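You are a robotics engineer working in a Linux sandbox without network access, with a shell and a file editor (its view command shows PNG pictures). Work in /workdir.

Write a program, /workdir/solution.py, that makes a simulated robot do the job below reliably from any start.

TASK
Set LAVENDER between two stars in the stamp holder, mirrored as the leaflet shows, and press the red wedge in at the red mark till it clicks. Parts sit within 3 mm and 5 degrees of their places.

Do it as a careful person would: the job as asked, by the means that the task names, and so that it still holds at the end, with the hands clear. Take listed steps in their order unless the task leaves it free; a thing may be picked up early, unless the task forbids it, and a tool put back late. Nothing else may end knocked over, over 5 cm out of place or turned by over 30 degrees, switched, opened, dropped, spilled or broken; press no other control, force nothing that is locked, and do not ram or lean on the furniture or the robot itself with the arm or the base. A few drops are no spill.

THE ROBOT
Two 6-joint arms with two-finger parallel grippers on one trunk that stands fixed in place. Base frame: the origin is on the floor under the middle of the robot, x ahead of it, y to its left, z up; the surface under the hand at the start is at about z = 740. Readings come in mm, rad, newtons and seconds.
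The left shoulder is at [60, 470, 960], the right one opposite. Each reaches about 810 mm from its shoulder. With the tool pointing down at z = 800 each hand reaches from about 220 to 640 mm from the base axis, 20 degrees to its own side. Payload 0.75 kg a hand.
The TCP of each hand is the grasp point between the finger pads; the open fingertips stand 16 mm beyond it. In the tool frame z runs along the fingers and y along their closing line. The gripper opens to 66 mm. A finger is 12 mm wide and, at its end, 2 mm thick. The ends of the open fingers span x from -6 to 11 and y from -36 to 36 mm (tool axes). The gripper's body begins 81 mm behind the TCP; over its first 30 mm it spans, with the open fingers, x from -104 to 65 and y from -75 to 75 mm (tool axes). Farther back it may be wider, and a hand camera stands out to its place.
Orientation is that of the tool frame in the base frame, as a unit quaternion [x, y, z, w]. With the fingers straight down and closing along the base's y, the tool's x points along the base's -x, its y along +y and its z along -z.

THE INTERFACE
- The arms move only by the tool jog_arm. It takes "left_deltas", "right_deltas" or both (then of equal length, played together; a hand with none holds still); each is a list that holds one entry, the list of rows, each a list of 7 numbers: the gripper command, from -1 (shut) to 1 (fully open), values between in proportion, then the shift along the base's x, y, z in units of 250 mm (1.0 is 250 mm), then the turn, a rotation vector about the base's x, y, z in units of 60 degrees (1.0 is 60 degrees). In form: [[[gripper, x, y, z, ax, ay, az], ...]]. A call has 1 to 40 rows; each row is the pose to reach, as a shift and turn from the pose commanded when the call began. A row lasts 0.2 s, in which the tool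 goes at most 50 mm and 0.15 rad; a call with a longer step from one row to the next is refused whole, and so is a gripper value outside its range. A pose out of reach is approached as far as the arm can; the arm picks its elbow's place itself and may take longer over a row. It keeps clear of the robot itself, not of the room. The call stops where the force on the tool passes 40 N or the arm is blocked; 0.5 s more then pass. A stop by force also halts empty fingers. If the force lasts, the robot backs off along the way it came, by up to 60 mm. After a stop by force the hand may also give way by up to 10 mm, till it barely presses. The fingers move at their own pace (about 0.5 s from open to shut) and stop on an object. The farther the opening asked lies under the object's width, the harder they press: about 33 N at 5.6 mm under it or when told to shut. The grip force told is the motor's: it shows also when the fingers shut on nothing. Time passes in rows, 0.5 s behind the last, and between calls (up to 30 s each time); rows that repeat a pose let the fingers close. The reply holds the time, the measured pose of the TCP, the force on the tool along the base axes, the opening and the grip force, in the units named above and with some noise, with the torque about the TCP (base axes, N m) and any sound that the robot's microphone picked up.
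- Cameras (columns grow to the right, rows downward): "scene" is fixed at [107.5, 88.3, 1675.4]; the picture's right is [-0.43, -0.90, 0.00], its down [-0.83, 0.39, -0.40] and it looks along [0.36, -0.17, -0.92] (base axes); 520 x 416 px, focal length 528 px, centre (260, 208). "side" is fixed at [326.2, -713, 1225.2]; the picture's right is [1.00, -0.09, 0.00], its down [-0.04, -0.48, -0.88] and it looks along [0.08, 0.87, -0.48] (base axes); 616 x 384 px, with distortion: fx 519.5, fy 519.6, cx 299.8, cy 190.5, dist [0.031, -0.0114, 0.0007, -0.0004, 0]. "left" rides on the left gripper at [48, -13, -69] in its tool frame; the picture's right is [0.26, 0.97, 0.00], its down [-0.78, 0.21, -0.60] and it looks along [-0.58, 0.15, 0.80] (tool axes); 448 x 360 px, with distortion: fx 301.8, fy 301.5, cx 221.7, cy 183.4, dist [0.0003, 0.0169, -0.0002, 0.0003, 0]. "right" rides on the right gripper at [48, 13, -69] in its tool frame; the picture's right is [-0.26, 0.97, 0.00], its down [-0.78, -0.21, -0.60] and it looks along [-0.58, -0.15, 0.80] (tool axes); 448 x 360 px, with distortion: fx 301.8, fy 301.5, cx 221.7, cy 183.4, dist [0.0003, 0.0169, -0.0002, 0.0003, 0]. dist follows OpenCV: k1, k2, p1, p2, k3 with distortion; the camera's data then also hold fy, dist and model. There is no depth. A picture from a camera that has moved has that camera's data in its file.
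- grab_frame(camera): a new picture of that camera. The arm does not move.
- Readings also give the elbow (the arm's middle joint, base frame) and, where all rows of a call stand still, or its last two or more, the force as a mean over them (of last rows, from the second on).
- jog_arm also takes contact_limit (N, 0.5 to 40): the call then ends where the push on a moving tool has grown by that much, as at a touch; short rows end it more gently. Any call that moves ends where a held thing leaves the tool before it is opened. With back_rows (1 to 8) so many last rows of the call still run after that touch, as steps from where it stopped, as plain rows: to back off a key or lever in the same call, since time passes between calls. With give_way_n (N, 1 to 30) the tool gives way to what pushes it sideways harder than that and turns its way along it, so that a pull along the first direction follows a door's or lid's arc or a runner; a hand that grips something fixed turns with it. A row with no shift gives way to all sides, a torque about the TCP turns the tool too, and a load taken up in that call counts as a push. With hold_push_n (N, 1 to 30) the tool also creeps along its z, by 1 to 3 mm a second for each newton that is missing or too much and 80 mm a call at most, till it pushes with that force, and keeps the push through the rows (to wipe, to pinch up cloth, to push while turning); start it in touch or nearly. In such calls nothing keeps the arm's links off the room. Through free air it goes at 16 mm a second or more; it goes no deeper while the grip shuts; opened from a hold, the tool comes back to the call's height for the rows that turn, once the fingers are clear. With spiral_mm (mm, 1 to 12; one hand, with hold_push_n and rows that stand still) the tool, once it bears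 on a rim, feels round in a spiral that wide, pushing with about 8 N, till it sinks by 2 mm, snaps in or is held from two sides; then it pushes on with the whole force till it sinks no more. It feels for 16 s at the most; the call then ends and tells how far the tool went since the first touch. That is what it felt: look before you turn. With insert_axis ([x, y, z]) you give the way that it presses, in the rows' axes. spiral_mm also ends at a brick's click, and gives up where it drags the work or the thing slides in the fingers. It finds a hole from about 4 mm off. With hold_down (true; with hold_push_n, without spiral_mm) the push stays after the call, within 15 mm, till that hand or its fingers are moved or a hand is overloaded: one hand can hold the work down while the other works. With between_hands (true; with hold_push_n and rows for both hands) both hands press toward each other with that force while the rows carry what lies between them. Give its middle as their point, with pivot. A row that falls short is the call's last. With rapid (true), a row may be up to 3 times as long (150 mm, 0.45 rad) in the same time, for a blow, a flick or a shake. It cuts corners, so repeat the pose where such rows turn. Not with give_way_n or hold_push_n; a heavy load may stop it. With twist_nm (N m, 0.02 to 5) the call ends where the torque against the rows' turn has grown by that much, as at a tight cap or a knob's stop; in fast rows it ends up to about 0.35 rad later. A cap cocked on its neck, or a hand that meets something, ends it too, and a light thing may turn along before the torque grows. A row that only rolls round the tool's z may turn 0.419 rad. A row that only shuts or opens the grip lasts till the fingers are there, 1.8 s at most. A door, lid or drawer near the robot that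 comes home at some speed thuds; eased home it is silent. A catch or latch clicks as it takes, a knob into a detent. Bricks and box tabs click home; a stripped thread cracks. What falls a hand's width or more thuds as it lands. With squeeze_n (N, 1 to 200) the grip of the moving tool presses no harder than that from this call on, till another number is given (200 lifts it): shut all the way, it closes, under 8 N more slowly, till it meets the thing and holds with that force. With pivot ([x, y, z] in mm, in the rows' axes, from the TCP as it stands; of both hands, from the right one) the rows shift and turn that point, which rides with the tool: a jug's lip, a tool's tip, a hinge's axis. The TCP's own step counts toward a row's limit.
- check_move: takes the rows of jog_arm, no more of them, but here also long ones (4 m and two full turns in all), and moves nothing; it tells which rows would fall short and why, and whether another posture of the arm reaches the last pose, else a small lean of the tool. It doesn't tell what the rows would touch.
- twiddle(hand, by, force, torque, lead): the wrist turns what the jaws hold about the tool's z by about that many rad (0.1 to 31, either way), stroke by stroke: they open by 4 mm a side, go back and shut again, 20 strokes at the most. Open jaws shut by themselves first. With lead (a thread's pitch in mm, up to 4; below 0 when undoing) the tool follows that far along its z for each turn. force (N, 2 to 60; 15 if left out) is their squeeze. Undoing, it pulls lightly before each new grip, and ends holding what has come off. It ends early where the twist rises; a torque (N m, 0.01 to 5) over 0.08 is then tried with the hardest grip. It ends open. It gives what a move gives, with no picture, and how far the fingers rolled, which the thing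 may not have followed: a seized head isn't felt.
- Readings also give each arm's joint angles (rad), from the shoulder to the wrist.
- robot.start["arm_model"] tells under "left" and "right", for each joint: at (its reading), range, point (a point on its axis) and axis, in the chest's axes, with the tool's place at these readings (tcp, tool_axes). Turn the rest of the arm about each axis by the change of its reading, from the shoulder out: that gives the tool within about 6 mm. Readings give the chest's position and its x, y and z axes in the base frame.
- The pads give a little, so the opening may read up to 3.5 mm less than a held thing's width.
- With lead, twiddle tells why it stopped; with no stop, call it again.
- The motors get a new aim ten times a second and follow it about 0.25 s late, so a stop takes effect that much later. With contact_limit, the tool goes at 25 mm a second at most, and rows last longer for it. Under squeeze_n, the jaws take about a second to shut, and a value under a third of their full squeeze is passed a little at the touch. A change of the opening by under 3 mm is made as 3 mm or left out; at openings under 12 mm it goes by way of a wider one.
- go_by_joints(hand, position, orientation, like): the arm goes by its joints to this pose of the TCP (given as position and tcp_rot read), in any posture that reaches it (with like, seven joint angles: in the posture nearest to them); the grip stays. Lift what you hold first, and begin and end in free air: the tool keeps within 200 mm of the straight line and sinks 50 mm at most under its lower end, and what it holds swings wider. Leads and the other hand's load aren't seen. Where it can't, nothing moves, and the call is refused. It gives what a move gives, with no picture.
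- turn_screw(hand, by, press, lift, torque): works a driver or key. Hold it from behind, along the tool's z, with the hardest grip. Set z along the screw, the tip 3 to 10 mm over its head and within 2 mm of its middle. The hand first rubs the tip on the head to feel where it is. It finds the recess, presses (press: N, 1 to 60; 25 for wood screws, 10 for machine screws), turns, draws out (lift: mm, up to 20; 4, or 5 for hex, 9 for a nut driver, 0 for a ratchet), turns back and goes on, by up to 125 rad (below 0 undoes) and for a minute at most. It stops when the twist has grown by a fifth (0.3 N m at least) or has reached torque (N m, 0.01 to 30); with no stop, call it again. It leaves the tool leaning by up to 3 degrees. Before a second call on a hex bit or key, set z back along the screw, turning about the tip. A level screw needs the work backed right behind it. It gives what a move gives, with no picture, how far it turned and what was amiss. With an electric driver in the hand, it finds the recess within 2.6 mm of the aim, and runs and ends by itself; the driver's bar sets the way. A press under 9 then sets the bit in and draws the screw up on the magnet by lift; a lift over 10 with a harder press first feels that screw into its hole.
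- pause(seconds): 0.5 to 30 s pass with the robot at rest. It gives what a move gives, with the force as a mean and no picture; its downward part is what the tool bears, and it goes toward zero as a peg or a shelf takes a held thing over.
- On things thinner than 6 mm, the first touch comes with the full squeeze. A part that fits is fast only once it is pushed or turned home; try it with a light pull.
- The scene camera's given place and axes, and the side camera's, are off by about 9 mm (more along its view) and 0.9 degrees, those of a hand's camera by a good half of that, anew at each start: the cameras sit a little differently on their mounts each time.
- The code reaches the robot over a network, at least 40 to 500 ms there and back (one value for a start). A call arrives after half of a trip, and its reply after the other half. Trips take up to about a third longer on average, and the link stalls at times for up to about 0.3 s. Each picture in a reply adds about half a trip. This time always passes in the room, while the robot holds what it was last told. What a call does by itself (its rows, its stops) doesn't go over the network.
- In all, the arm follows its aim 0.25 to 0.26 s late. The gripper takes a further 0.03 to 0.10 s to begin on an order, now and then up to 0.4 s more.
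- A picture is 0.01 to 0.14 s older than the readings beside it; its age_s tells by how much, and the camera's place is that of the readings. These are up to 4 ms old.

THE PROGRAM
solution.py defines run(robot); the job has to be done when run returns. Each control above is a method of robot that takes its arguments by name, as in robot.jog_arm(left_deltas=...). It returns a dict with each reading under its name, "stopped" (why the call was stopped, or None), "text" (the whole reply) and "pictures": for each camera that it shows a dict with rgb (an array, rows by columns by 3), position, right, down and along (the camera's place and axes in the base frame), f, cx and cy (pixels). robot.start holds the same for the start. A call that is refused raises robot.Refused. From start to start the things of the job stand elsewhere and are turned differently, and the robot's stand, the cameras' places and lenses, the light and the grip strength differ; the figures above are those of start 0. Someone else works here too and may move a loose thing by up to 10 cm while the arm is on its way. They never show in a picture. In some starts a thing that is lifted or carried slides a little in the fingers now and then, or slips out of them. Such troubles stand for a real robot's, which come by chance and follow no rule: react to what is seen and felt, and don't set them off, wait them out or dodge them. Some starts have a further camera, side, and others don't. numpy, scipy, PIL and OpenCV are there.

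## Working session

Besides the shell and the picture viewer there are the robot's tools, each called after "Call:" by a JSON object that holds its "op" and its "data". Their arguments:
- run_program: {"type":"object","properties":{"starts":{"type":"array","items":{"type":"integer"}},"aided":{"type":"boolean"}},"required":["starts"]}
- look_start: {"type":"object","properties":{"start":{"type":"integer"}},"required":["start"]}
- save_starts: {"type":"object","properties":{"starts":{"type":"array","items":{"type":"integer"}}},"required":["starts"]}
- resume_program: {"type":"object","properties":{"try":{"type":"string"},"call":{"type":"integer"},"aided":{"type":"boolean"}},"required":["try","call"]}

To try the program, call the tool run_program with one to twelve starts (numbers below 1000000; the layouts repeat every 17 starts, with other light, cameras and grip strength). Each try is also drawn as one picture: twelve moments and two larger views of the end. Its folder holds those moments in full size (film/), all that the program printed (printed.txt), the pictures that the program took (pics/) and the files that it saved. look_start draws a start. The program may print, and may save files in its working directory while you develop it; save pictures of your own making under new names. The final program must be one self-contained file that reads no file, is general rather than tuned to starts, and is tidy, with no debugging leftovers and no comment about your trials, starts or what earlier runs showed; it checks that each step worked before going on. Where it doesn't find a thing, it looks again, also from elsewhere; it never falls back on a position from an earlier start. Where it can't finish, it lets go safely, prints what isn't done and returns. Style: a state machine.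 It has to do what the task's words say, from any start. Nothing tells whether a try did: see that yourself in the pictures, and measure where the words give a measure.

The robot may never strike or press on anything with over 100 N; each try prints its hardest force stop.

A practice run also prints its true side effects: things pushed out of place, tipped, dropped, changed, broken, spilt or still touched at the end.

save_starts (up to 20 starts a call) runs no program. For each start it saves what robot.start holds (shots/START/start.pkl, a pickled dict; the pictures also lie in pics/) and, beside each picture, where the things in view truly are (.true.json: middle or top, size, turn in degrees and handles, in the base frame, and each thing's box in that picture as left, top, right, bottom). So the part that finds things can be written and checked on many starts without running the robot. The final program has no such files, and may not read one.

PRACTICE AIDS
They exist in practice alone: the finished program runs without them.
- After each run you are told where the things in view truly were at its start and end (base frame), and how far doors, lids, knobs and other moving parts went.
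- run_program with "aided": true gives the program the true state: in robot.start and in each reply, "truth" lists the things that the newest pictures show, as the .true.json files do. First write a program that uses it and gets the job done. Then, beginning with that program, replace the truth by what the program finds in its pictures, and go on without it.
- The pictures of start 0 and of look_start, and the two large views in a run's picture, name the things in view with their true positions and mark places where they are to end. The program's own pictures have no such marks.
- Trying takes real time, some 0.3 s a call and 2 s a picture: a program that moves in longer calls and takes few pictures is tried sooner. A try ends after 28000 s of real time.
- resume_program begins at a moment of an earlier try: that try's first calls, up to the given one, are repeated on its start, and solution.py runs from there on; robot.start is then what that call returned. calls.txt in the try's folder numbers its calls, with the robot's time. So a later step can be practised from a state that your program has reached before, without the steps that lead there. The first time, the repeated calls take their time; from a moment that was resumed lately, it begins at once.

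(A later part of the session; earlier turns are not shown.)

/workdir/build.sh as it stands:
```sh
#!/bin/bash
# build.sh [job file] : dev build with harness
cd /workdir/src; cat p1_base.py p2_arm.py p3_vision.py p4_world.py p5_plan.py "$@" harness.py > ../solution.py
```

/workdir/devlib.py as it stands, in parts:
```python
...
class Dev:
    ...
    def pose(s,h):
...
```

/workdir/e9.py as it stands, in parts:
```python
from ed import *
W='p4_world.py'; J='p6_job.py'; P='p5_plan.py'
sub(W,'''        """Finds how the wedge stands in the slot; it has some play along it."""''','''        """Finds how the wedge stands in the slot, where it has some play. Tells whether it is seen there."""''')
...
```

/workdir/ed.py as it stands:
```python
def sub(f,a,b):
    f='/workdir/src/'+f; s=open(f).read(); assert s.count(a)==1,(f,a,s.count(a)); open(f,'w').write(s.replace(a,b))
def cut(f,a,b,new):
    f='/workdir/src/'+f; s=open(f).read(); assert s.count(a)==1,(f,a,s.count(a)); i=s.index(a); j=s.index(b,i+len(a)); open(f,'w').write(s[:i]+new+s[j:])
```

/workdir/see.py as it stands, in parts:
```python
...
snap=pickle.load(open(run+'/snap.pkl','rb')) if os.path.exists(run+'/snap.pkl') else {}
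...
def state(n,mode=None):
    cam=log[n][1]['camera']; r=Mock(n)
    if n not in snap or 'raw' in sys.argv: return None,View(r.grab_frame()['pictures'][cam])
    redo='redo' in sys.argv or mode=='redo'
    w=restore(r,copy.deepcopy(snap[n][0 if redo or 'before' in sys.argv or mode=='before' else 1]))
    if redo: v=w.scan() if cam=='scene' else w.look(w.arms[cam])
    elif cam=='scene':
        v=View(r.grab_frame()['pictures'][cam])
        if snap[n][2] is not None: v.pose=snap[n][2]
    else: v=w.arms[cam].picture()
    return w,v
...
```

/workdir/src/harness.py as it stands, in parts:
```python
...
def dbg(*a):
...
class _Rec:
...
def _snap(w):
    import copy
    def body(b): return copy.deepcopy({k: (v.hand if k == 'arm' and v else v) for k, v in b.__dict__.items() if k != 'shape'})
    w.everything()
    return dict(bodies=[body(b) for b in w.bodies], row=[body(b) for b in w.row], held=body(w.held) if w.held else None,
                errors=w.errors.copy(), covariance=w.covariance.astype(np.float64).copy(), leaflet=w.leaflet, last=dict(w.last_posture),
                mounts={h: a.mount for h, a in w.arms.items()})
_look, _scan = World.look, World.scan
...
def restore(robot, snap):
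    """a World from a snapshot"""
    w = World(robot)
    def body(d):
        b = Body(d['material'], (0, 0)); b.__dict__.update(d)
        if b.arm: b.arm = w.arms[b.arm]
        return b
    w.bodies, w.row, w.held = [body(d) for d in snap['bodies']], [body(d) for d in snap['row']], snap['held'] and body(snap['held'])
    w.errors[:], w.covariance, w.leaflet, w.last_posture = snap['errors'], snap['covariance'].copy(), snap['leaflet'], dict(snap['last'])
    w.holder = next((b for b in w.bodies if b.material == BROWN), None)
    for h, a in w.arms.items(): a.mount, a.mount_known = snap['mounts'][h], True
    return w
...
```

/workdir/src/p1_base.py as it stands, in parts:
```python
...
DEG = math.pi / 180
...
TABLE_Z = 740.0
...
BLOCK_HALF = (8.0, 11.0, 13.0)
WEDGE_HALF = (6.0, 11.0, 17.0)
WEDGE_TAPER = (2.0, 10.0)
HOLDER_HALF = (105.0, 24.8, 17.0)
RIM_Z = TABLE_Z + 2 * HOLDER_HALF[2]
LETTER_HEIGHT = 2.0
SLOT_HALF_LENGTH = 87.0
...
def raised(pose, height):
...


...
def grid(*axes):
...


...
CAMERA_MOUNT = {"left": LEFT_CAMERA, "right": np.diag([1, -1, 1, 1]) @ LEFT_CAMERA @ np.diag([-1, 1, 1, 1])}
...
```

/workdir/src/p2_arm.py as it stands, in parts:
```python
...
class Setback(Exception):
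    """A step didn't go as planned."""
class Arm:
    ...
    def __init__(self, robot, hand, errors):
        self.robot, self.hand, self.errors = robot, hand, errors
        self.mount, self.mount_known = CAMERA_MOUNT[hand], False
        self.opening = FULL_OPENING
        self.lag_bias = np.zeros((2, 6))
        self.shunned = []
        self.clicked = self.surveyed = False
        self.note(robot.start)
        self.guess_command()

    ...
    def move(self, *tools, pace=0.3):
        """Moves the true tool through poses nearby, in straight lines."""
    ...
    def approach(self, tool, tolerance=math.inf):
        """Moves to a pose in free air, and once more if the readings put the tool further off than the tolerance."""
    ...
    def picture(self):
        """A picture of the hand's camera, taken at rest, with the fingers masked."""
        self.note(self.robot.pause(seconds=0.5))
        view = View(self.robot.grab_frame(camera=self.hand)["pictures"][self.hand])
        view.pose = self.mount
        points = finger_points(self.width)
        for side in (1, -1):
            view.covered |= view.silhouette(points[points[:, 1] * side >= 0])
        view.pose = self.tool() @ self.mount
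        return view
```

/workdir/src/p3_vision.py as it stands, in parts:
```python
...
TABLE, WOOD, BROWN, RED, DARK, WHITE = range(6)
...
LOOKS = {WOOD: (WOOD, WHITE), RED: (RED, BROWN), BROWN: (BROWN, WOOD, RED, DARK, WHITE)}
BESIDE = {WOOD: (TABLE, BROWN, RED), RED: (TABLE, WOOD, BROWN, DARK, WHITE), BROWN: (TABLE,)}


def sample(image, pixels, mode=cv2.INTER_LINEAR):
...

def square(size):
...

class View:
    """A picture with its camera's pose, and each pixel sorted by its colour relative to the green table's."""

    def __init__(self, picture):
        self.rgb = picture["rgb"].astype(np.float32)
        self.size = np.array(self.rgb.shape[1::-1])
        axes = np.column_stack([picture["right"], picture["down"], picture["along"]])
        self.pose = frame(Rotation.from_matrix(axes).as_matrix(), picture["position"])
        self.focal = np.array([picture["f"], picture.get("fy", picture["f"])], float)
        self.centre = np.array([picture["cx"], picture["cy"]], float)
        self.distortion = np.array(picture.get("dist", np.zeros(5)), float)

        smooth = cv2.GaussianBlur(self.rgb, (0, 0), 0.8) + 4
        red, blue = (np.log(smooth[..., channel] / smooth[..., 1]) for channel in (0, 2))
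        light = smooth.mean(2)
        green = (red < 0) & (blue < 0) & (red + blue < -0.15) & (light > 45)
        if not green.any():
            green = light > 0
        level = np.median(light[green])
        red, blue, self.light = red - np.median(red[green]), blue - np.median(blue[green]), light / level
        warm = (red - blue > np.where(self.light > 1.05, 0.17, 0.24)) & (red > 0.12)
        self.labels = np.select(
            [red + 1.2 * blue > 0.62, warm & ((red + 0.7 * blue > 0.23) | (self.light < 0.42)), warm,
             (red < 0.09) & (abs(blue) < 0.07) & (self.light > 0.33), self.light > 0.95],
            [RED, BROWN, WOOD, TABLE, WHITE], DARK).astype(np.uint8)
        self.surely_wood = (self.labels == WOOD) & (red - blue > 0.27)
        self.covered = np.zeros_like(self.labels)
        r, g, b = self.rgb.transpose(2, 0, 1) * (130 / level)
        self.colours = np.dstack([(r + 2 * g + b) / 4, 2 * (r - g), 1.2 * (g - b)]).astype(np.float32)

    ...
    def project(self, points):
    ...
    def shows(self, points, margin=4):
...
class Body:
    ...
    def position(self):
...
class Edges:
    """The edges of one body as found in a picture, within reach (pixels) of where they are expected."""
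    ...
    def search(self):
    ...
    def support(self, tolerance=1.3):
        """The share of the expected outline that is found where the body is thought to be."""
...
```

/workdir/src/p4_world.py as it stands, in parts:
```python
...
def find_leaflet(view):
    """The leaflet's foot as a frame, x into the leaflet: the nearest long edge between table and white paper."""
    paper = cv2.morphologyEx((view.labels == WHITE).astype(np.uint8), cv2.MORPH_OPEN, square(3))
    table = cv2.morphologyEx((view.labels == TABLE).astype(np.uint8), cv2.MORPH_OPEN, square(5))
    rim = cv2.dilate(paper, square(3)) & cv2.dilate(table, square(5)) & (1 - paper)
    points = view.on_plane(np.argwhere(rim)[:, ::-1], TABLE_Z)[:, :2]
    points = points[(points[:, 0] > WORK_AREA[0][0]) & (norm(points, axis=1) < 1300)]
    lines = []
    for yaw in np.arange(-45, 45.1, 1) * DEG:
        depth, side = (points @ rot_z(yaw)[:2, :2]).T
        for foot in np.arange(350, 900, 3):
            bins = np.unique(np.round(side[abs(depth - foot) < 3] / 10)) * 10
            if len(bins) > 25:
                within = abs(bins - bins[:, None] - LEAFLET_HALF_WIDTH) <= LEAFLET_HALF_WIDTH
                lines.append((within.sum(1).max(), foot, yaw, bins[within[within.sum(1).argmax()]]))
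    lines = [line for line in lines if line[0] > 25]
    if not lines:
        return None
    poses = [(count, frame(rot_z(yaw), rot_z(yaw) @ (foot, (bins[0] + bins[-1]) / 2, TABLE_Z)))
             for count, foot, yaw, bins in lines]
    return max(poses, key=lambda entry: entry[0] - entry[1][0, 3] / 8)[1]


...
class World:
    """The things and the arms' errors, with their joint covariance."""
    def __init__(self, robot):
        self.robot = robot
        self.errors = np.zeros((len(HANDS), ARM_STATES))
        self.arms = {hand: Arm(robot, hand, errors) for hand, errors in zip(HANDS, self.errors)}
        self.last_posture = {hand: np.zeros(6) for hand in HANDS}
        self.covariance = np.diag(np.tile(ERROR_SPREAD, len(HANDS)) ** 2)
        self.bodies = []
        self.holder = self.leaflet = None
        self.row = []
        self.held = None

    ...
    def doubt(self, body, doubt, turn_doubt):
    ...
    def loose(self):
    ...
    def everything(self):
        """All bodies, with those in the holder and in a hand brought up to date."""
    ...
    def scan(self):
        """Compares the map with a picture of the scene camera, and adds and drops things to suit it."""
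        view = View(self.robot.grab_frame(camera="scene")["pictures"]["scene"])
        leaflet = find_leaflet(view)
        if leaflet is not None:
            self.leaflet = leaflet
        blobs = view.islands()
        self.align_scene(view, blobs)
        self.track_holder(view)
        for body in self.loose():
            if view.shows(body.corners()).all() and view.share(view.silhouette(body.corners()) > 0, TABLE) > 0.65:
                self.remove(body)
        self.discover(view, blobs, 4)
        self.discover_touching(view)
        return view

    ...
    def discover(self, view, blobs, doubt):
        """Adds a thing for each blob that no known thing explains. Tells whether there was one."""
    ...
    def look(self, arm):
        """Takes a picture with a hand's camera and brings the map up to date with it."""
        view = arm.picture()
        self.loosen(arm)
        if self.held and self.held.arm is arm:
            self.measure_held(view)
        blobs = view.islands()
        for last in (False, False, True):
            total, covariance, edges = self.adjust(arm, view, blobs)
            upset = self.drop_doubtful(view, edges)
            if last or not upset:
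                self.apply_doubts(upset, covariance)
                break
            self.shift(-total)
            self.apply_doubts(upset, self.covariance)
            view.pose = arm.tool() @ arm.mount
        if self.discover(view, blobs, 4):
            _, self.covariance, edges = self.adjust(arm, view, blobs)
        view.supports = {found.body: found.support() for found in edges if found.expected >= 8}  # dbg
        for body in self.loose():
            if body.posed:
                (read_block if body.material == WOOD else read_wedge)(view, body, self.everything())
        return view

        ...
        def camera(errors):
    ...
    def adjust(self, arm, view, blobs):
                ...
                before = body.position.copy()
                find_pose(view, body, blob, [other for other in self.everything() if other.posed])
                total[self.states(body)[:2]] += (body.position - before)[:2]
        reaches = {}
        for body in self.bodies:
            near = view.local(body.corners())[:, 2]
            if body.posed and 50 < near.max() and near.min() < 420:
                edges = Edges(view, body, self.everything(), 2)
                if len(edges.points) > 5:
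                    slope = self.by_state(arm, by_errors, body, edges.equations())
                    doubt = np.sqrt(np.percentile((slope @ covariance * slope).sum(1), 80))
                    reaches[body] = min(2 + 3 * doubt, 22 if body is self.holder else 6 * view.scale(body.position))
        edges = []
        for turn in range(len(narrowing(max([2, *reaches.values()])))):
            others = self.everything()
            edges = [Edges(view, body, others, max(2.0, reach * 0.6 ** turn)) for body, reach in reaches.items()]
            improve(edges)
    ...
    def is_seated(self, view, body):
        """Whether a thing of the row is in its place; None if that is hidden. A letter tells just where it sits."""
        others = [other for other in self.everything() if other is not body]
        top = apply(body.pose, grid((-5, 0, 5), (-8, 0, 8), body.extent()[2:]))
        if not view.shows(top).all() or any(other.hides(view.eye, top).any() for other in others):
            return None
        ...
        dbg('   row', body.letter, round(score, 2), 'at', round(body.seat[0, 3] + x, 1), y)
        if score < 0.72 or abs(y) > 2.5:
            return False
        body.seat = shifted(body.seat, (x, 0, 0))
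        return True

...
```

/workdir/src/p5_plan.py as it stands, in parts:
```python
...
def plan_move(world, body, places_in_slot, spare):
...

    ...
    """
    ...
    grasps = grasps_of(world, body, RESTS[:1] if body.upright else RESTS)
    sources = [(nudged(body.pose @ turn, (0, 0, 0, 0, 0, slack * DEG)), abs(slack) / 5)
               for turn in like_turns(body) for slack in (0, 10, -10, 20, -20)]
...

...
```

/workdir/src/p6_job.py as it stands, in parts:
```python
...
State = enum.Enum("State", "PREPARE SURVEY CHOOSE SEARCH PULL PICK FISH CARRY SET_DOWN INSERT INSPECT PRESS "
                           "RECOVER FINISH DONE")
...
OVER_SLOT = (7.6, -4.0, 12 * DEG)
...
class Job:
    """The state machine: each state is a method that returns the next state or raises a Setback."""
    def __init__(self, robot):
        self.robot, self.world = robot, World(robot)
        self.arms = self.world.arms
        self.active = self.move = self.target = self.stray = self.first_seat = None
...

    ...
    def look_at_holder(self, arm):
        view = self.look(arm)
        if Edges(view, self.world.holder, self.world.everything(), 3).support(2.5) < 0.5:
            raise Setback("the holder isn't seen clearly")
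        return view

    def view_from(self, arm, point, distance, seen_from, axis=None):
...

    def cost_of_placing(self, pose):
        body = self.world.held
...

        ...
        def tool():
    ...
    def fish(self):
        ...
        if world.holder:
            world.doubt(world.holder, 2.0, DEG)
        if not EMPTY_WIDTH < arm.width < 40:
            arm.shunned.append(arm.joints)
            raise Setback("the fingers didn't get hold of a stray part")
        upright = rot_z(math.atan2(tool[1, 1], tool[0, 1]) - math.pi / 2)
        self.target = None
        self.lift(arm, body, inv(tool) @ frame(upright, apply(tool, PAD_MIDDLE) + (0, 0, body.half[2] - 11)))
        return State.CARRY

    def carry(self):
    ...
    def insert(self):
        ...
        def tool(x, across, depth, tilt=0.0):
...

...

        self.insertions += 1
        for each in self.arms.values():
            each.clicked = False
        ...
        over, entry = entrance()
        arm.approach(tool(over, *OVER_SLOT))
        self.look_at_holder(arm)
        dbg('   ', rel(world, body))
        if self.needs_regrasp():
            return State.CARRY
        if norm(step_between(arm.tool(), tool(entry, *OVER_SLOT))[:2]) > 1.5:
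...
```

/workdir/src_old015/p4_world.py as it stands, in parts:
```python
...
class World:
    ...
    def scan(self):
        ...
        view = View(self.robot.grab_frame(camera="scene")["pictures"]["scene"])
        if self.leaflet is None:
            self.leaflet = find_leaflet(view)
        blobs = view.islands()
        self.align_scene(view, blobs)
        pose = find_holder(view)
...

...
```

```bash
cd /workdir && python - <<'E'
from ed import *
# white balance per camera
sub('p3_vision.py','''BESIDE = {WOOD: (TABLE, BROWN, RED), RED: (TABLE, WOOD, BROWN, DARK, WHITE), BROWN: (TABLE,)}
''','''BESIDE = {WOOD: (TABLE, BROWN, RED), RED: (TABLE, WOOD, BROWN, DARK, WHITE), BROWN: (TABLE,)}
TABLE_GREEN = np.array([0.91, 1.0, 0.86])
''')
sub('p3_vision.py','''class View:
    """A picture with its camera's pose, and each pixel sorted by its colour relative to the green table's."""

    def __init__(self, picture):
        self.rgb = picture["rgb"].astype(np.float32)
''','''class Camera:
    """Takes pictures, with the white balance set by the first one that shows enough of the table."""

    def __init__(self, robot, name):
        self.robot, self.name = robot, name
        self.gains, self.balanced = np.ones(3), False

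    def view(self):
        picture = self.robot.grab_frame(camera=self.name)["pictures"][self.name]
        if not self.balanced:
            self.balance(View(picture, self.gains))
        return View(picture, self.gains)

    def balance(self, view):
        points = grid(range(260, 620, 8), range(-600, 601, 8), (TABLE_Z,))
        points = points[view.shows(points)]
        if len(points) > 300:
            colours = sample(view.rgb, view.project(points)[None])[0]
            table = np.median(colours[colours[:, 1] > 0.7 * np.percentile(colours[:, 1], 85)], 0)
            self.gains, self.balanced = TABLE_GREEN * table[1] / table, True


class View:
    """A picture with its camera's pose, and each pixel sorted by its colour relative to the green table's."""

    def __init__(self, picture, gains):
        self.rgb = (picture["rgb"] * gains).astype(np.float32)
''')
sub('p3_vision.py','''        warm = (red - blue >''','''        # Where one channel is burnt out, the other tells wood and paper from the table.
        burnt = cv2.GaussianBlur(picture["rgb"], (0, 0), 0.8) > 250
        red, blue = (np.where(burnt[..., 0], np.maximum(red, np.minimum(1.8 * abs(blue), 0.2)), red),
                     np.where(burnt[..., 2], np.maximum(blue, np.minimum(0.5 * red, 0.07)), blue))
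        warm = (red - blue >''')
sub('p2_arm.py','''        self.mount, self.mount_known = CAMERA_MOUNT[hand], False
''','''        self.camera, self.mount, self.mount_known = Camera(robot, hand), CAMERA_MOUNT[hand], False
''')
sub('p2_arm.py','''View(self.robot.grab_frame(camera=self.hand)["pictures"][self.hand])''','''self.camera.view()''')
sub('p4_world.py','''View(self.robot.grab_frame(camera="scene")["pictures"]["scene"])''','''self.scene_camera.view()''')
sub('p4_world.py','''        self.robot = robot
        self.errors''','''        self.scene_camera = Camera(robot, "scene")
        self.errors''')
sub('p6_job.py','''        self.robot, self.world = robot, World(robot)
''','''        self.world = World(robot)
        self.robot = self.world.robot = robot  # dbg
''')
# glimpses of the holder
sub('p4_world.py','''                if len(edges.points) > 5:''','''                if len(edges.points) > (30 if body is self.holder else 5):''')
sub('p6_job.py','''        view = self.look(arm)
        if Edges(view, self.world.holder, self.world.everything(), 3).support(2.5) < 0.5:
            raise Setback("the holder isn't seen clearly")
        return view
''','''        """A picture that confirms the holder's place; a poor fit gets a second picture and a wider search."""
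        world = self.world
        for enough in (0.8, 0.5):
            view = self.look(arm)
            if Edges(view, world.holder, world.everything(), 3).support(2.5) >= enough:
                return view
            dbg('SETBACK (local) poor holder fit')
            world.doubt(world.holder, 3.0, DEG)
        raise Setback("the holder isn't seen clearly")
''')
# landed on something
sub('p6_job.py','''        arm.approach(tool(over, *OVER_SLOT))
        self.look_at_holder(arm)
''','''        arm.approach(tool(over, *OVER_SLOT))
        if is_held_up(tool(over, *OVER_SLOT), 6):
            return self.insert_again(arm)
        self.look_at_holder(arm)
''')
sub('p6_job.py','''        world.doubt(world.holder, 2.0, DEG)
        if arm.tool()[2, 3] > tool(entry, body.half[1], depth - 4)[2, 3]:
            dbg('SETBACK (local) not in')
            if self.insertions == 1:
                arm.move(raised(arm.tool(), 20))
                return State.CARRY
            arm.shunned.append(arm.joints)
            raise Setback("a thing didn't go into the slot")
''','''        if is_held_up(tool(entry, body.half[1], depth), 4):
            return self.insert_again(arm)
        world.doubt(world.holder, 2.0, DEG)
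''')
sub('p6_job.py','''        self.insertions += 1
''','''        def is_held_up(pose, allowance):
            return arm.tool()[2, 3] > pose[2, 3] + allowance

        self.insertions += 1
''')
sub('p6_job.py','''    def cost_of_placing(self, pose):''','''    def insert_again(self, arm):
        """A thing that has met something on its way into the slot gets one more try from the same grasp."""
        dbg('SETBACK (local) not in')
        self.world.doubt(self.world.holder, 3.0, DEG)
        if self.insertions > 1:
            arm.shunned.append(arm.joints)
            raise Setback("a thing didn't go into the slot")
        arm.move(raised(arm.tool(), 20))
        return State.CARRY

    def cost_of_placing(self, pose):''')
# room for the wedge
sub('p4_world.py','''        if score < 0.72 or abs(y) > 2.5:
            return False
''','''        room_for_wedge = SLOT_HALF_LENGTH - (body.seat[0, 3] + x + BLOCK_HALF[0]) > WEDGE_TIP + 1.5
        if score < 0.72 or abs(y) > 2.5 or not room_for_wedge:
            return False
''')
sub('p1_base.py','''WEDGE_TAPER = (2.0, 10.0)
''','''WEDGE_TAPER = (2.0, 10.0)
WEDGE_TIP = 2 * (WEDGE_HALF[0] - WEDGE_TAPER[0])
''')
sub('p5_plan.py','abs(slack) / 5)','(slack / 7) ** 2)')
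# harness
sub('harness.py','''mounts={h: a.mount for h, a in w.arms.items()})''','''mounts={h: a.mount for h, a in w.arms.items()}, gains={c.name: c.gains for c in [w.scene_camera] + [a.camera for a in w.arms.values()] if c.balanced})''')
sub('harness.py','''    w = World(robot)
''','''    w = World(robot); w.robot = robot
    for c in [w.scene_camera] + [a.camera for a in w.arms.values()]:
        if c.name in snap.get('gains', {}): c.gains, c.balanced = snap['gains'][c.name], True
        elif c.name != 'scene': c.balanced = True
''')
E
./build.sh p6_job.py; sed -i "s/View(r.grab_frame()\['pictures'\]\[cam\])/Camera(r,cam).view()/" see.py
cat > c4.py <<'E'
"""scene camera: old and new code on all saved starts + 1005, with made-up casts too"""
import sys,pickle,glob,numpy as np,os,cv2,json,copy
os.makedirs('/tmp/rp',exist_ok=True); os.chdir('/tmp/rp')
def load(d):
    g={}; exec(''.join(open(f'/workdir/{d}/{f}.py').read() for f in 'p1_base p2_arm p3_vision p4_world'.split()),g); g['dbg']=lambda *a:None; return g
OLD,NEW=load('src_old023'),load('src')
class R:
    def __init__(s,st,p): s.start=st; s.p=p
    def grab_frame(s,camera): return {'pictures':{camera:s.p}}
CAST=eval(sys.argv[1]) if len(sys.argv)>1 else (1,1,1)
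def one(d):
    st=pickle.load(open(d+'/start.pkl','rb')); p=dict(st['pictures']['scene'])
    p['rgb']=np.clip(p['rgb']*np.array(CAST),0,255).astype(np.uint8)
    out=[]
    for g in (OLD,NEW):
        w=g['World'](R(st,p)); v=w.scan()
        out.append((len(w.loose()),w.holder is not None,w.leaflet is not None,sum(b.position[0]>700 for b in w.loose())))
    return d,out
from multiprocessing import Pool
res=Pool(2).map(one,sorted(glob.glob('/workdir/shots/2???'))[:int(sys.argv[2]) if len(sys.argv)>2 else None])
A=np.array([o for d,o in res],float); print(CAST,'old',A[:,0].mean(0).round(2),'new',A[:,1].mean(0).round(2))
if CAST==(1,1,1): print([(d[-4:],o) for d,o in res if o[0]!=o[1]])
E
time python c4.py; python c4.py "(1.45,.9,.69)" 40;  python c4.py "(.68,1.08,1.4)" 40; python see.py 023_start1005 5 346 labels redo
```

```text
(1, 1, 1) old [12.38  0.84  0.99  0.11] new [12.39  0.84  0.99  0.11]
[('2048', [(10, False, True, np.int64(0)), (11, False, True, np.int64(0))])]
(1.45, 0.9, 0.69) old [16.1   0.78  0.3   3.98] new [12.22  0.8   0.8   0.55]
(0.68, 1.08, 1.4) old [0.02 0.   0.08 0.  ] new [12.32  0.8   1.    0.1 ]
  scan 5 n 0 -> 13
  scan 346 n 10 -> 10
real	0m46.229s
user	1m27.894s
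sys	0m1.882s
```

View /workdir/v/a.png

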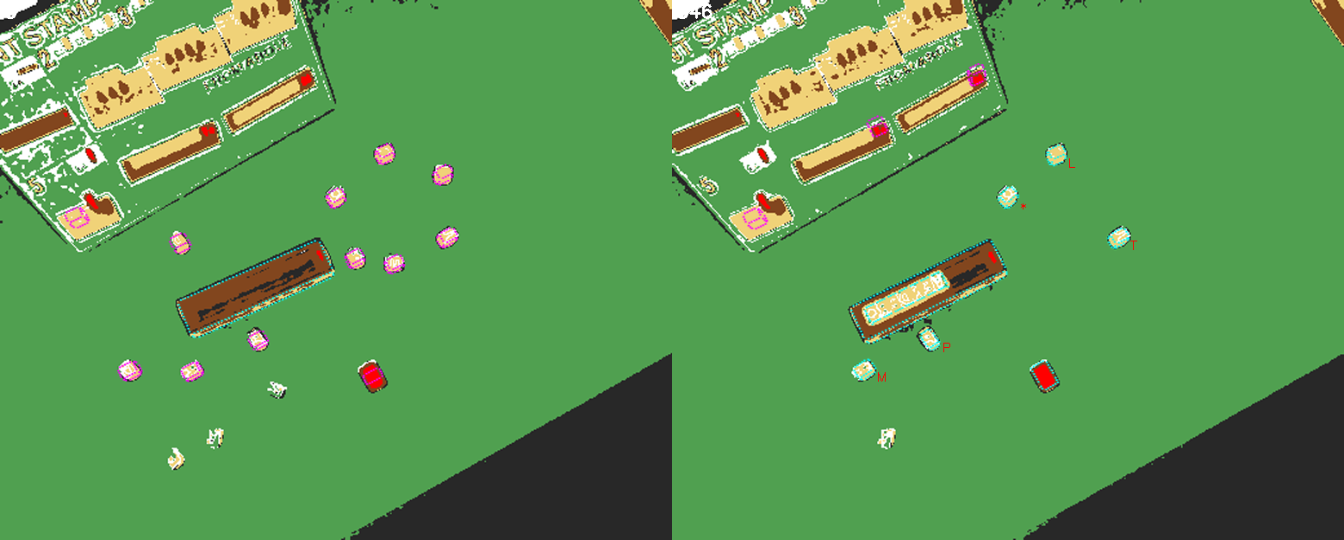

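```bash
cd /workdir && python - <<'E'
from ed import *
sub('p3_vision.py','1.8 * abs(blue)','3.2 * abs(blue)')
E
./build.sh p6_job.py; python c4.py "(1,1,1)" 60; python c4.py "(1.45,.9,.69)" 40; cat > x_leaf.py <<'E'
print('leaflet',None if w.leaflet is None else w.leaflet[:3,3])
E
X=x_leaf.py python see.py 023_start1005 5 346 labels redo
```

```text
(1, 1, 1) old [12.23  0.82  1.    0.1 ] new [12.25  0.82  1.    0.1 ]
[('2048', [(10, False, True, np.int64(0)), (11, False, True, np.int64(0))])]
(1.45, 0.9, 0.69) old [16.1   0.78  0.3   3.98] new [11.7   0.8   1.    0.12]
  scan 5 n 0 -> 13
leaflet None
  scan 346 n 10 -> 10
leaflet None
```

View /workdir/v/a.png

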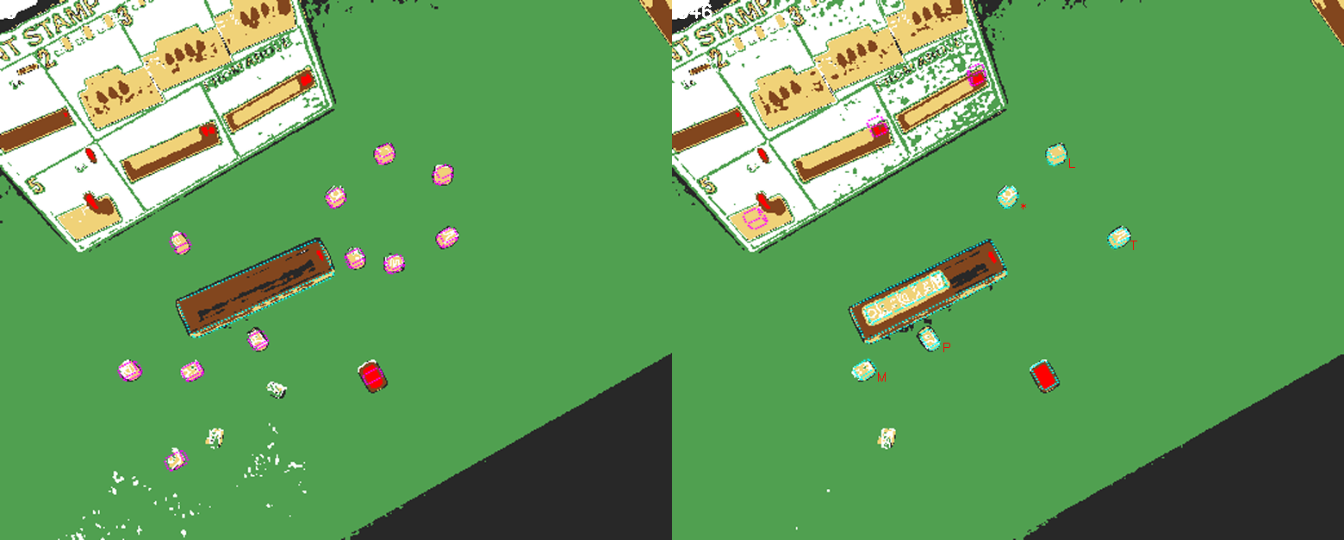

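```bash
cd /workdir && python - <<'E'
from ed import *
sub('p4_world.py','''    rim = cv2.dilate(paper, square(3)) & cv2.dilate(table, square(5)) & (1 - paper)''','''    rim = cv2.dilate(paper, square(3)) & cv2.dilate(table, square(9)) & (1 - paper)''')
sub('p4_world.py','''        if self.discover(view, blobs, 4):
''','''        if self.leaflet is None:
            self.leaflet = find_leaflet(view)
        if self.discover(view, blobs, 4):
''')
E
./build.sh p6_job.py; cat > c5.py <<'E'
import sys,pickle,glob,numpy as np,os,cv2,json,copy
np.set_printoptions(precision=1,suppress=True,linewidth=200)
os.makedirs('/tmp/rp',exist_ok=True); os.chdir('/tmp/rp')
def load(d):
    g={}; exec(''.join(open(f'/workdir/{d}/{f}.py').read() for f in 'p1_base p2_arm p3_vision p4_world'.split()),g); g['dbg']=lambda *a:None; return g
OLD,NEW=load('src_old023'),load('src')
class R:
    def __init__(s,st,p): s.start=st; s.p=p
    def grab_frame(s,camera): return {'pictures':{camera:s.p}}
def one(d):
    log=pickle.load(open(d+'/log.pkl','rb'))
    p=dict(next(o for n,k,o in log if n=='grab_frame')['pictures']['scene']); p['rgb']=cv2.imdecode(p['rgb'],1)
    out=[]
    for g in (OLD,NEW):
        w=g['World'](R(log[0][2],p)); v=w.scan(); L=w.leaflet
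        out.append([len(w.loose()),w.holder is not None,*([np.nan]*3 if L is None else [*L[:2,3],np.degrees(np.arctan2(L[1,0],L[0,0]))])])
    return d,np.array(out)
from multiprocessing import Pool
for d,o in Pool(2).map(one,sorted(glob.glob('/workdir/runs/02[0-9]_*'))):
    if not (abs(o[0]-o[1])<[.5,.5,3.5,11,1.5]).all() or o[1,0]!=14: print(d[14:],o[0],o[1])
E
python c5.py; cat > x_h.py <<'E'
print(n,'holder',w.holder.position.round(1),'support',round(Edges(v,w.holder,w.everything(),3).support(2.5),2))
if Edges(v,w.holder,w.everything(),3).support(2.5)<.8:
    w.doubt(w.holder,3,DEG); v=w.look(w.arms[log[n][1]['camera']])
    print('   ->',w.holder.position.round(1),'support',round(Edges(v,w.holder,w.everything(),3).support(2.5),2))
E
for a in "021_start113 209 344 347" "022_start118 157" "022_start130 307 310" "023_start1014 205 208" "023_start1007 523 536 539"; do X=x_h.py python see.py $a redo | grep -v "held\|look"; done
```

```text
021_start107 [ 15.    1.  681.5 150.    5. ] [ 15.    1.  681.5 150.    5. ]
022_start115 [ 15.    1.  664.4 200.5  -7. ] [ 15.    1.  664.4 200.5  -7. ]
023_start1005 [14.  1. nan nan nan] [ 12.    1.  709.9  67.1   5. ]
209 holder [466.4  83.4 757. ] support 1.03
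344 holder [466.6  86.3 757. ] support 0.9
347 holder [466.6  86.1 757. ] support 1.12
157 holder [514.2 135.4 757. ] support 0.99
307 holder [473.7  98.8 757. ] support 0.69
   -> [474.5  97.4 757. ] support 1.0
310 holder [474.   98.7 757. ] support 0.83
205 holder [469.8 103.  757. ] support 1.01
208 holder [469.8 103.1 757. ] support 0.99
523 holder [499.9 102.7 757. ] support 1.0
536 holder [500.  107.8 757. ] support 0.66
   -> [500.  101.1 757. ] support 1.05
539 holder [499.9 107.  757. ] support 0.69
   -> [500.  100.9 757. ] support 1.0
```

```bash
cd /workdir && cat > src/faults.py <<'E'


# ======== dev fault injection: made-up colour casts, and drops made by opening the fingers on the way
_MODES = MODES_HERE
_job_init = Job.__init__
def _finit(self, robot):
    _job_init(self, robot)
    rng = np.random.default_rng(int(abs(sum(robot.start['left_position']) + sum(robot.start['right_position'])) * 1000) + int(robot.start['pictures']['scene']['rgb'].sum()) % 1000)
    raw = robot._r
    class Faulty:
        start, Refused = raw.start, raw.Refused
        def __getattr__(s, n): return getattr(raw, n)
    f = robot._r = Faulty()
    if 'cast' in _MODES:
        t = {c: rng.choice([-1, -0.5, 0.5, 1]) for c in ('scene', 'left', 'right')}
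        dbg('FAULT cast', t)
        def grab_frame(camera):
            o = raw.grab_frame(camera=camera); p = o['pictures'][camera]
            p['rgb'] = np.clip(p['rgb'] * np.array([1.45, .9, .69]) ** t[camera], 0, 255).astype(np.uint8)
            return o
        f.grab_frame = grab_frame
    if 'drop' in _MODES:
        when = set(rng.choice(14, 2, replace=False)); count = [0]; seen = [None]
        def jog_arm(**k):
            held = self.world.held
            key = next(x for x in k if x.endswith('_deltas')); rows = k[key][0]
            if held and key.startswith(held.arm.hand) and len(rows) > 5 and self.travelling and seen[0] is not self.first_seat:
                seen[0] = self.first_seat; count[0] += 1
                if count[0] - 1 in when:
                    i = int(rng.integers(1, len(rows)))
                    o = raw.jog_arm(**{key: [rows[:i] + [[0.2, *rows[i - 1][1:]]] * 3 + [[-1, *rows[i - 1][1:]]] * 4]})
                    dbg('SETBACK FAULT drop', held.letter, o[held.arm.hand + '_position'], [l for l in o['text'].split('\n') if 'heard' in l])
                    return dict(o, stopped='the held thing left the tool')
            return raw.jog_arm(**k)
        f.jog_arm = jog_arm
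    self.travelling = False
    travel = self.travel
    def marked(arm, tool):
        self.travelling = True
        try: travel(arm, tool)
        finally: self.travelling = False
    self.travel = marked
Job.__init__ = _finit
E
cat > buildf.sh <<'E'
#!/bin/bash
cd /workdir; ./build.sh p6_job.py; sed "s/MODES_HERE/'$1'/" src/faults.py >> solution.py
E
chmod +x buildf.sh; ./buildf.sh drop; python -c "import ast;ast.parse(open('/workdir/solution.py').read())"
```

```text
(no output)
```

Call:
{"op": "run_program", "data": {"starts": [2000,2001,2002,2003,2004,2005,2006,2007]}}

```text
start 2000: the program ran to its end; ended at 1089 s after 587 calls; force stops 0; side effects: none; picture: runs/032_start2000/film.png
truly, at the start (base frame, mm): stamp holder middle [475.0, 94.0, 757.0], turned 1.0 degrees; star block middle [491.0, 260.0, 754.0], turned 99.0 degrees; letter r block middle [495.0, -121.0, 754.0], turned 179.0 degrees; letter e block middle [561.0, -11.0, 754.0], turned -5.0 degrees; letter d block middle [570.0, 189.0, 754.0], turned 180.0 degrees; letter n block middle [550.0, -135.0, 754.0], turned -127.0 degrees; letter e block middle [534.0, -214.0, 754.0], turned 46.0 degrees; letter v block middle [492.0, 29.0, 754.0], turned -85.0 degrees; letter a block middle [477.0, 187.0, 754.0], turned 107.0 degrees; letter l block middle [616.0, -107.0, 754.0], turned -142.0 degrees; star block middle [382.0, -87.0, 754.0], turned -63.0 degrees; locking wedge middle [433.0, -29.0, 757.0], turned -64.0 degrees; letter t block middle [450.0, -145.0, 754.0], turned 2.0 degrees; letter p block middle [445.0, 150.0, 754.0], turned -81.0 degrees; letter m block middle [450.0, 245.0, 754.0], turned -173.0 degrees
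truly, at the end (base frame, mm): stamp holder middle [473.0, 99.0, 757.0], turned 1.0 degrees; star block middle [395.0, 98.0, 776.0], turned -179.0 degrees; letter r block middle [411.0, 98.0, 776.0], turned 1.0 degrees; letter e block middle [475.0, 99.0, 776.0], turned 1.0 degrees; letter d block middle [443.0, 98.0, 776.0], turned 1.0 degrees; letter n block middle [459.0, 99.0, 776.0], turned 1.0 degrees; letter e block middle [427.0, 98.0, 776.0], turned 1.0 degrees; letter v block middle [491.0, 99.0, 776.0], turned 1.0 degrees; letter a block middle [507.0, 99.0, 776.0], turned 1.0 degrees; letter l block middle [523.0, 100.0, 776.0], turned 1.0 degrees; star block middle [539.0, 100.0, 776.0], turned 1.0 degrees; locking wedge middle [554.0, 100.0, 779.0], turned 1.0 degrees

start 2001: the program ran to its end; ended at 868 s after 501 calls; force stops 0; side effects: none; picture: runs/032_start2001/film.png
truly, at the start (base frame, mm): stamp holder middle [554.0, 61.0, 757.0], turned 89.0 degrees; star block middle [470.0, 9.0, 754.0], turned -61.0 degrees; letter r block middle [541.0, 302.0, 754.0], turned -104.0 degrees; letter e block middle [401.0, -82.0, 754.0], turned -95.0 degrees; letter d block middle [485.0, 399.0, 754.0], turned -146.0 degrees; letter n block middle [436.0, 68.0, 754.0], turned -38.0 degrees; letter e block middle [592.0, 270.0, 754.0], turned -26.0 degrees; letter v block middle [287.0, 270.0, 754.0], turned 176.0 degrees; letter a block middle [507.0, 340.0, 754.0], turned 114.0 degrees; letter l block middle [465.0, -37.0, 754.0], turned -81.0 degrees; star block middle [343.0, 139.0, 754.0], turned 163.0 degrees; locking wedge middle [384.0, 51.0, 746.0], turned 46.0 degrees; letter p block middle [445.0, 200.0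, 754.0], turned -81.0 degrees; letter m block middle [450.0, 295.0, 754.0], turned -173.0 degrees; letter t block middle [450.0, -95.0, 754.0], turned 2.0 degrees; stamp leaflet middle [771.0, 147.0, 873.0], turned -98.0 degrees
truly, at the end (base frame, mm): stamp holder middle [547.0, 61.0, 757.0], turned 90.0 degrees; star block middle [548.0, 127.0, 776.0], turned -90.0 degrees; letter r block middle [548.0, -1.0, 776.0], turned 90.0 degrees; letter e block middle [547.0, 15.0, 776.0], turned 90.0 degrees; letter d block middle [547.0, 31.0, 776.0], turned 90.0 degrees; letter n block middle [547.0, 47.0, 776.0], turned -90.0 degrees; letter e block middle [547.0, 63.0, 776.0], turned 90.0 degrees; letter v block middle [548.0, 79.0, 776.0], turned 90.0 degrees; letter a block middle [548.0, 95.0, 776.0], turned 90.0 degrees; letter l block middle [548.0, 111.0, 776.0], turned 90.0 degrees; star block middle [548.0, -17.0, 776.0], turned -90.0 degrees; locking wedge middle [547.0, 142.0, 779.0], turned 90.0 degrees

start 2002: the program ran to its end; ended at 906 s after 521 calls; force stops 0; side effects: none; picture: runs/032_start2002/film.png
truly, at the start (base frame, mm): stamp holder middle [517.0, 173.0, 757.0], turned -92.0 degrees; star block middle [361.0, 207.0, 754.0], turned 93.0 degrees; letter r block middle [534.0, -129.0, 754.0], turned -35.0 degrees; letter e block middle [363.0, 134.0, 754.0], turned 170.0 degrees; letter d block middle [402.0, 12.0, 754.0], turned -143.0 degrees; letter n block middle [585.0, -14.0, 754.0], turned -26.0 degrees; letter e block middle [581.0, 142.0, 754.0], turned -25.0 degrees; letter v block middle [452.0, 119.0, 754.0], turned 168.0 degrees; letter a block middle [591.0, 424.0, 754.0], turned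 81.0 degrees; letter l block middle [439.0, -54.0, 754.0], turned 171.0 degrees; star block middle [299.0, 197.0, 754.0], turned -75.0 degrees; locking wedge middle [478.0, 28.0, 757.0], turned -39.0 degrees; letter m block middle [450.0, 295.0, 754.0], turned -173.0 degrees; letter p block middle [445.0, 200.0, 754.0], turned -81.0 degrees; letter t block middle [450.0, -95.0, 754.0], turned 2.0 degrees
truly, at the end (base frame, mm): stamp holder middle [510.0, 175.0, 757.0], turned -93.0 degrees; star block middle [513.0, 254.0, 776.0], turned -93.0 degrees; letter r block middle [513.0, 238.0, 776.0], turned -92.0 degrees; letter e block middle [512.0, 222.0, 776.0], turned -92.0 degrees; letter d block middle [511.0, 206.0, 776.0], turned -92.0 degrees; letter n block middle [510.0, 190.0, 776.0], turned 87.0 degrees; letter e block middle [510.0, 174.0, 776.0], turned -93.0 degrees; letter v block middle [509.0, 158.0, 776.0], turned -93.0 degrees; letter a block middle [508.0, 142.0, 776.0], turned -92.0 degrees; letter l block middle [507.0, 126.0, 776.0], turned -92.0 degrees; star block middle [507.0, 109.0, 776.0], turned 88.0 degrees; locking wedge middle [506.0, 94.0, 779.0], turned -93.0 degrees

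start 2003: the program ran to its end; ended at 944 s after 562 calls; force stops 0; side effects: none; picture: runs/032_start2003/film.png
truly, at the start (base frame, mm): stamp holder middle [530.0, 130.0, 757.0], turned -90.0 degrees; star block middle [501.0, 353.0, 754.0], turned 95.0 degrees; letter r block middle [389.0, 105.0, 754.0], turned 87.0 degrees; letter e block middle [619.0, 153.0, 754.0], turned -85.0 degrees; letter d block middle [382.0, -30.0, 754.0], turned 1.0 degrees; letter n block middle [421.0, -174.0, 754.0], turned 36.0 degrees; letter e block middle [472.0, 144.0, 754.0], turned 73.0 degrees; letter v block middle [400.0, 351.0, 754.0], turned -17.0 degrees; letter a block middle [546.0, 472.0, 754.0], turned -173.0 degrees; letter l block middle [285.0, 8.0, 754.0], turned 117.0 degrees; star block middle [595.0, 277.0, 754.0], turned 44.0 degrees; locking wedge middle [441.0, 23.0, 746.0], turned -38.0 degrees; letter m block middle [450.0, 295.0, 754.0], turned -173.0 degrees; letter p block middle [445.0, 200.0, 754.0], turned -81.0 degrees; letter t block middle [450.0, -95.0, 754.0], turned 2.0 degrees
truly, at the end (base frame, mm): stamp holder middle [522.0, 131.0, 757.0], turned -90.0 degrees; star block middle [522.0, 210.0, 776.0], turned -90.0 degrees; letter r block middle [522.0, 194.0, 776.0], turned -90.0 degrees; letter e block middle [522.0, 130.0, 776.0], turned -90.0 degrees; letter d block middle [522.0, 162.0, 776.0], turned -90.0 degrees; letter n block middle [522.0, 146.0, 776.0], turned -90.0 degrees; letter e block middle [522.0, 178.0, 776.0], turned -90.0 degrees; letter v block middle [522.0, 114.0, 776.0], turned -90.0 degrees; letter a block middle [522.0, 98.0, 776.0], turned -90.0 degrees; letter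 l block middle [522.0, 82.0, 776.0], turned -90.0 degrees; star block middle [522.0, 66.0, 776.0], turned -90.0 degrees; locking wedge middle [522.0, 51.0, 779.0], turned -90.0 degrees

start 2004: the program ran to its end; ended at 1443 s after 670 calls; force stops 0; side effects: none; picture: runs/032_start2004/film.png
truly, at the start (base frame, mm): stamp holder middle [589.0, -106.0, 757.0], turned -101.0 degrees; star block middle [436.0, -158.0, 754.0], turned -99.0 degrees; letter r block middle [472.0, -75.0, 754.0], turned 44.0 degrees; letter e block middle [316.0, -72.0, 754.0], turned -102.0 degrees; letter d block middle [458.0, -243.0, 754.0], turned 179.0 degrees; letter n block middle [359.0, -257.0, 754.0], turned -47.0 degrees; letter e block middle [499.0, 24.0, 754.0], turned 68.0 degrees; letter v block middle [514.0, -61.0, 754.0], turned 102.0 degrees; letter a block middle [541.0, 173.0, 754.0], turned 132.0 degrees; letter l block middle [513.0, -153.0, 754.0], turned 34.0 degrees; star block middle [514.0, 124.0, 754.0], turned -133.0 degrees; locking wedge middle [507.0, -200.0, 746.0], turned -155.0 degrees; letter m block middle [450.0, 95.0, 754.0], turned -173.0 degrees; letter p block middle [445.0, 0.0, 754.0], turned -81.0 degrees; letter t block middle [450.0, -295.0, 754.0], turned 2.0 degrees
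truly, at the end (base frame, mm): stamp holder middle [588.0, -103.0, 757.0], turned -102.0 degrees; star block middle [605.0, -26.0, 776.0], turned -102.0 degrees; letter r block middle [601.0, -42.0, 776.0], turned -102.0 degrees; letter e block middle [598.0, -58.0, 776.0], turned -102.0 degrees; letter d block middle [594.0, -73.0, 776.0], turned -102.0 degrees; letter n block middle [591.0, -89.0, 776.0], turned -102.0 degrees; letter e block middle [588.0, -104.0, 776.0], turned -102.0 degrees; letter v block middle [584.0, -120.0, 776.0], turned -102.0 degrees; letter a block middle [581.0, -136.0, 776.0], turned -102.0 degrees; letter l block middle [577.0, -151.0, 776.0], turned -102.0 degrees; star block middle [574.0, -167.0, 776.0], turned -102.0 degrees; locking wedge middle [570.0, -182.0, 779.0], turned -102.0 degrees

start 2005: the program ran to its end; ended at 1492 s after 849 calls; force stops 0; side effects: none; picture: runs/032_start2005/film.png
truly, at the start (base frame, mm): stamp holder middle [536.0, 136.0, 757.0], turned -84.0 degrees; star block middle [342.0, 130.0, 754.0], turned 60.0 degrees; letter r block middle [547.0, -133.0, 754.0], turned -132.0 degrees; letter e block middle [427.0, 44.0, 754.0], turned 68.0 degrees; letter d block middle [601.0, 282.0, 754.0], turned -159.0 degrees; letter n block middle [616.0, -64.0, 754.0], turned -50.0 degrees; letter e block middle [474.0, -25.0, 754.0], turned 122.0 degrees; letter v block middle [620.0, 152.0, 754.0], turned 150.0 degrees; letter a block middle [604.0, 221.0, 754.0], turned -161.0 degrees; letter l block middle [437.0, 87.0, 754.0], turned -153.0 degrees; star block middle [471.0, 132.0, 754.0], turned -49.0 degrees; locking wedge middle [391.0, 231.0, 746.0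], turned 94.0 degrees; letter m block middle [450.0, 295.0, 754.0], turned -173.0 degrees; letter p block middle [445.0, 200.0, 754.0], turned -81.0 degrees; letter t block middle [450.0, -95.0, 754.0], turned 2.0 degrees
truly, at the end (base frame, mm): stamp holder middle [545.0, 201.0, 757.0], turned -83.0 degrees; star block middle [553.0, 137.0, 776.0], turned -83.0 degrees; letter r block middle [537.0, 264.0, 776.0], turned -83.0 degrees; letter e block middle [539.0, 248.0, 776.0], turned -83.0 degrees; letter d block middle [541.0, 232.0, 776.0], turned -83.0 degrees; letter n block middle [543.0, 216.0, 776.0], turned -83.0 degrees; letter e block middle [545.0, 200.0, 776.0], turned -83.0 degrees; letter v block middle [547.0, 184.0, 776.0], turned -83.0 degrees; letter a block middle [549.0, 168.0, 776.0], turned -83.0 degrees; letter l block middle [551.0, 152.0, 776.0], turned -83.0 degrees; star block middle [536.0, 280.0, 776.0], turned 97.0 degrees; locking wedge middle [555.0, 121.0, 779.0], turned 97.0 degrees

start 2006: the program ran to its end; ended at 741 s after 414 calls; force stops 0; side effects: none; picture: runs/032_start2006/film.png
truly, at the start (base frame, mm): stamp holder middle [530.0, 2.0, 757.0], turned -80.0 degrees; star block middle [438.0, -52.0, 754.0], turned 51.0 degrees; letter r block middle [620.0, -69.0, 754.0], turned 168.0 degrees; letter e block middle [473.0, -149.0, 754.0], turned 131.0 degrees; letter d block middle [305.0, 257.0, 754.0], turned 131.0 degrees; letter n block middle [359.0, -213.0, 754.0], turned 34.0 degrees; letter e block middle [407.0, 17.0, 754.0], turned 56.0 degrees; letter v block middle [349.0, 52.0, 754.0], turned -79.0 degrees; letter a block middle [522.0, 242.0, 754.0],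 turned 146.0 degrees; letter l block middle [355.0, -149.0, 754.0], turned 16.0 degrees; star block middle [433.0, 274.0, 754.0], turned 109.0 degrees; locking wedge middle [340.0, -51.0, 746.0], turned 31.0 degrees; letter t block middle [450.0, -195.0, 754.0], turned 2.0 degrees; letter p block middle [445.0, 100.0, 754.0], turned -81.0 degrees; letter m block middle [450.0, 195.0, 754.0], turned -173.0 degrees
truly, at the end (base frame, mm): stamp holder middle [529.0, 3.0, 757.0], turned -80.0 degrees; star block middle [438.0, -52.0, 754.0], turned 51.0 degrees; letter r block middle [640.0, 19.0, 754.0], turned 169.0 degrees; letter e block middle [473.0, -149.0, 754.0], turned 131.0 degrees; letter d block middle [305.0, 257.0, 754.0], turned 131.0 degrees; letter n block middle [359.0, -213.0, 754.0], turned 34.0 degrees; letter e block middle [407.0, 17.0, 754.0], turned 56.0 degrees; letter v block middle [349.0, 52.0, 754.0], turned -79.0 degrees; letter a block middle [522.0, 242.0, 754.0], turned 146.0 degrees; letter l block middle [355.0, -149.0, 754.0], turned 16.0 degrees; star block middle [515.0, 79.0, 776.0], turned -80.0 degrees; locking wedge middle [340.0, -51.0, 746.0], turned 31.0 degrees
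Not done: 1 of 10 blocks are set and the wedge hasn't clicked; the holder or the next part can't be found or reached.

start 2007: the program ran to its end; ended at 902 s after 528 calls; force stops 0; side effects: none; picture: runs/032_start2007/film.png
truly, at the start (base frame, mm): stamp holder middle [612.0, 276.0, 757.0], turned 91.0 degrees; star block middle [728.0, 506.0, 754.0], turned -108.0 degrees; letter r block middle [408.0, 246.0, 754.0], turned -23.0 degrees; letter e block middle [364.0, 41.0, 754.0], turned -175.0 degrees; letter d block middle [451.0, 213.0, 754.0], turned -119.0 degrees; letter n block middle [491.0, -52.0, 754.0], turned 5.0 degrees; letter e block middle [433.0, -18.0, 754.0], turned -178.0 degrees; letter v block middle [443.0, 507.0, 754.0], turned -63.0 degrees; letter a block middle [456.0, 372.0, 754.0], turned -85.0 degrees; letter l block middle [439.0, 92.0, 754.0], turned -54.0 degrees; star block middle [651.0, 477.0, 754.0], turned 162.0 degrees; locking wedge middle [545.0, 86.0, 746.0], turned -9.0 degrees; letter p block middle [495.0, 300.0, 754.0], turned -81.0 degrees; letter m block middle [500.0, 395.0, 754.0], turned -173.0 degrees; letter t block middle [500.0, 5.0, 754.0], turned 2.0 degrees
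truly, at the end (base frame, mm): stamp holder middle [599.0, 275.0, 757.0], turned 92.0 degrees; star block middle [597.0, 340.0, 776.0], turned -89.0 degrees; letter r block middle [601.0, 212.0, 776.0], turned 92.0 degrees; letter e block middle [600.0, 228.0, 776.0], turned 92.0 degrees; letter d block middle [600.0, 244.0, 776.0], turned 92.0 degrees; letter n block middle [599.0, 260.0, 776.0], turned -88.0 degrees; letter e block middle [599.0, 276.0, 776.0], turned 92.0 degrees; letter v block middle [598.0, 292.0, 776.0], turned 92.0 degrees; letter a block middle [598.0, 308.0, 776.0], turned 92.0 degrees; letter l block middle [597.0, 324.0, 776.0], turned 92.0 degrees; star block middle [601.0, 196.0, 776.0], turned 92.0 degrees; locking wedge middle [596.0, 356.0, 779.0], turned 91.0 degrees
```

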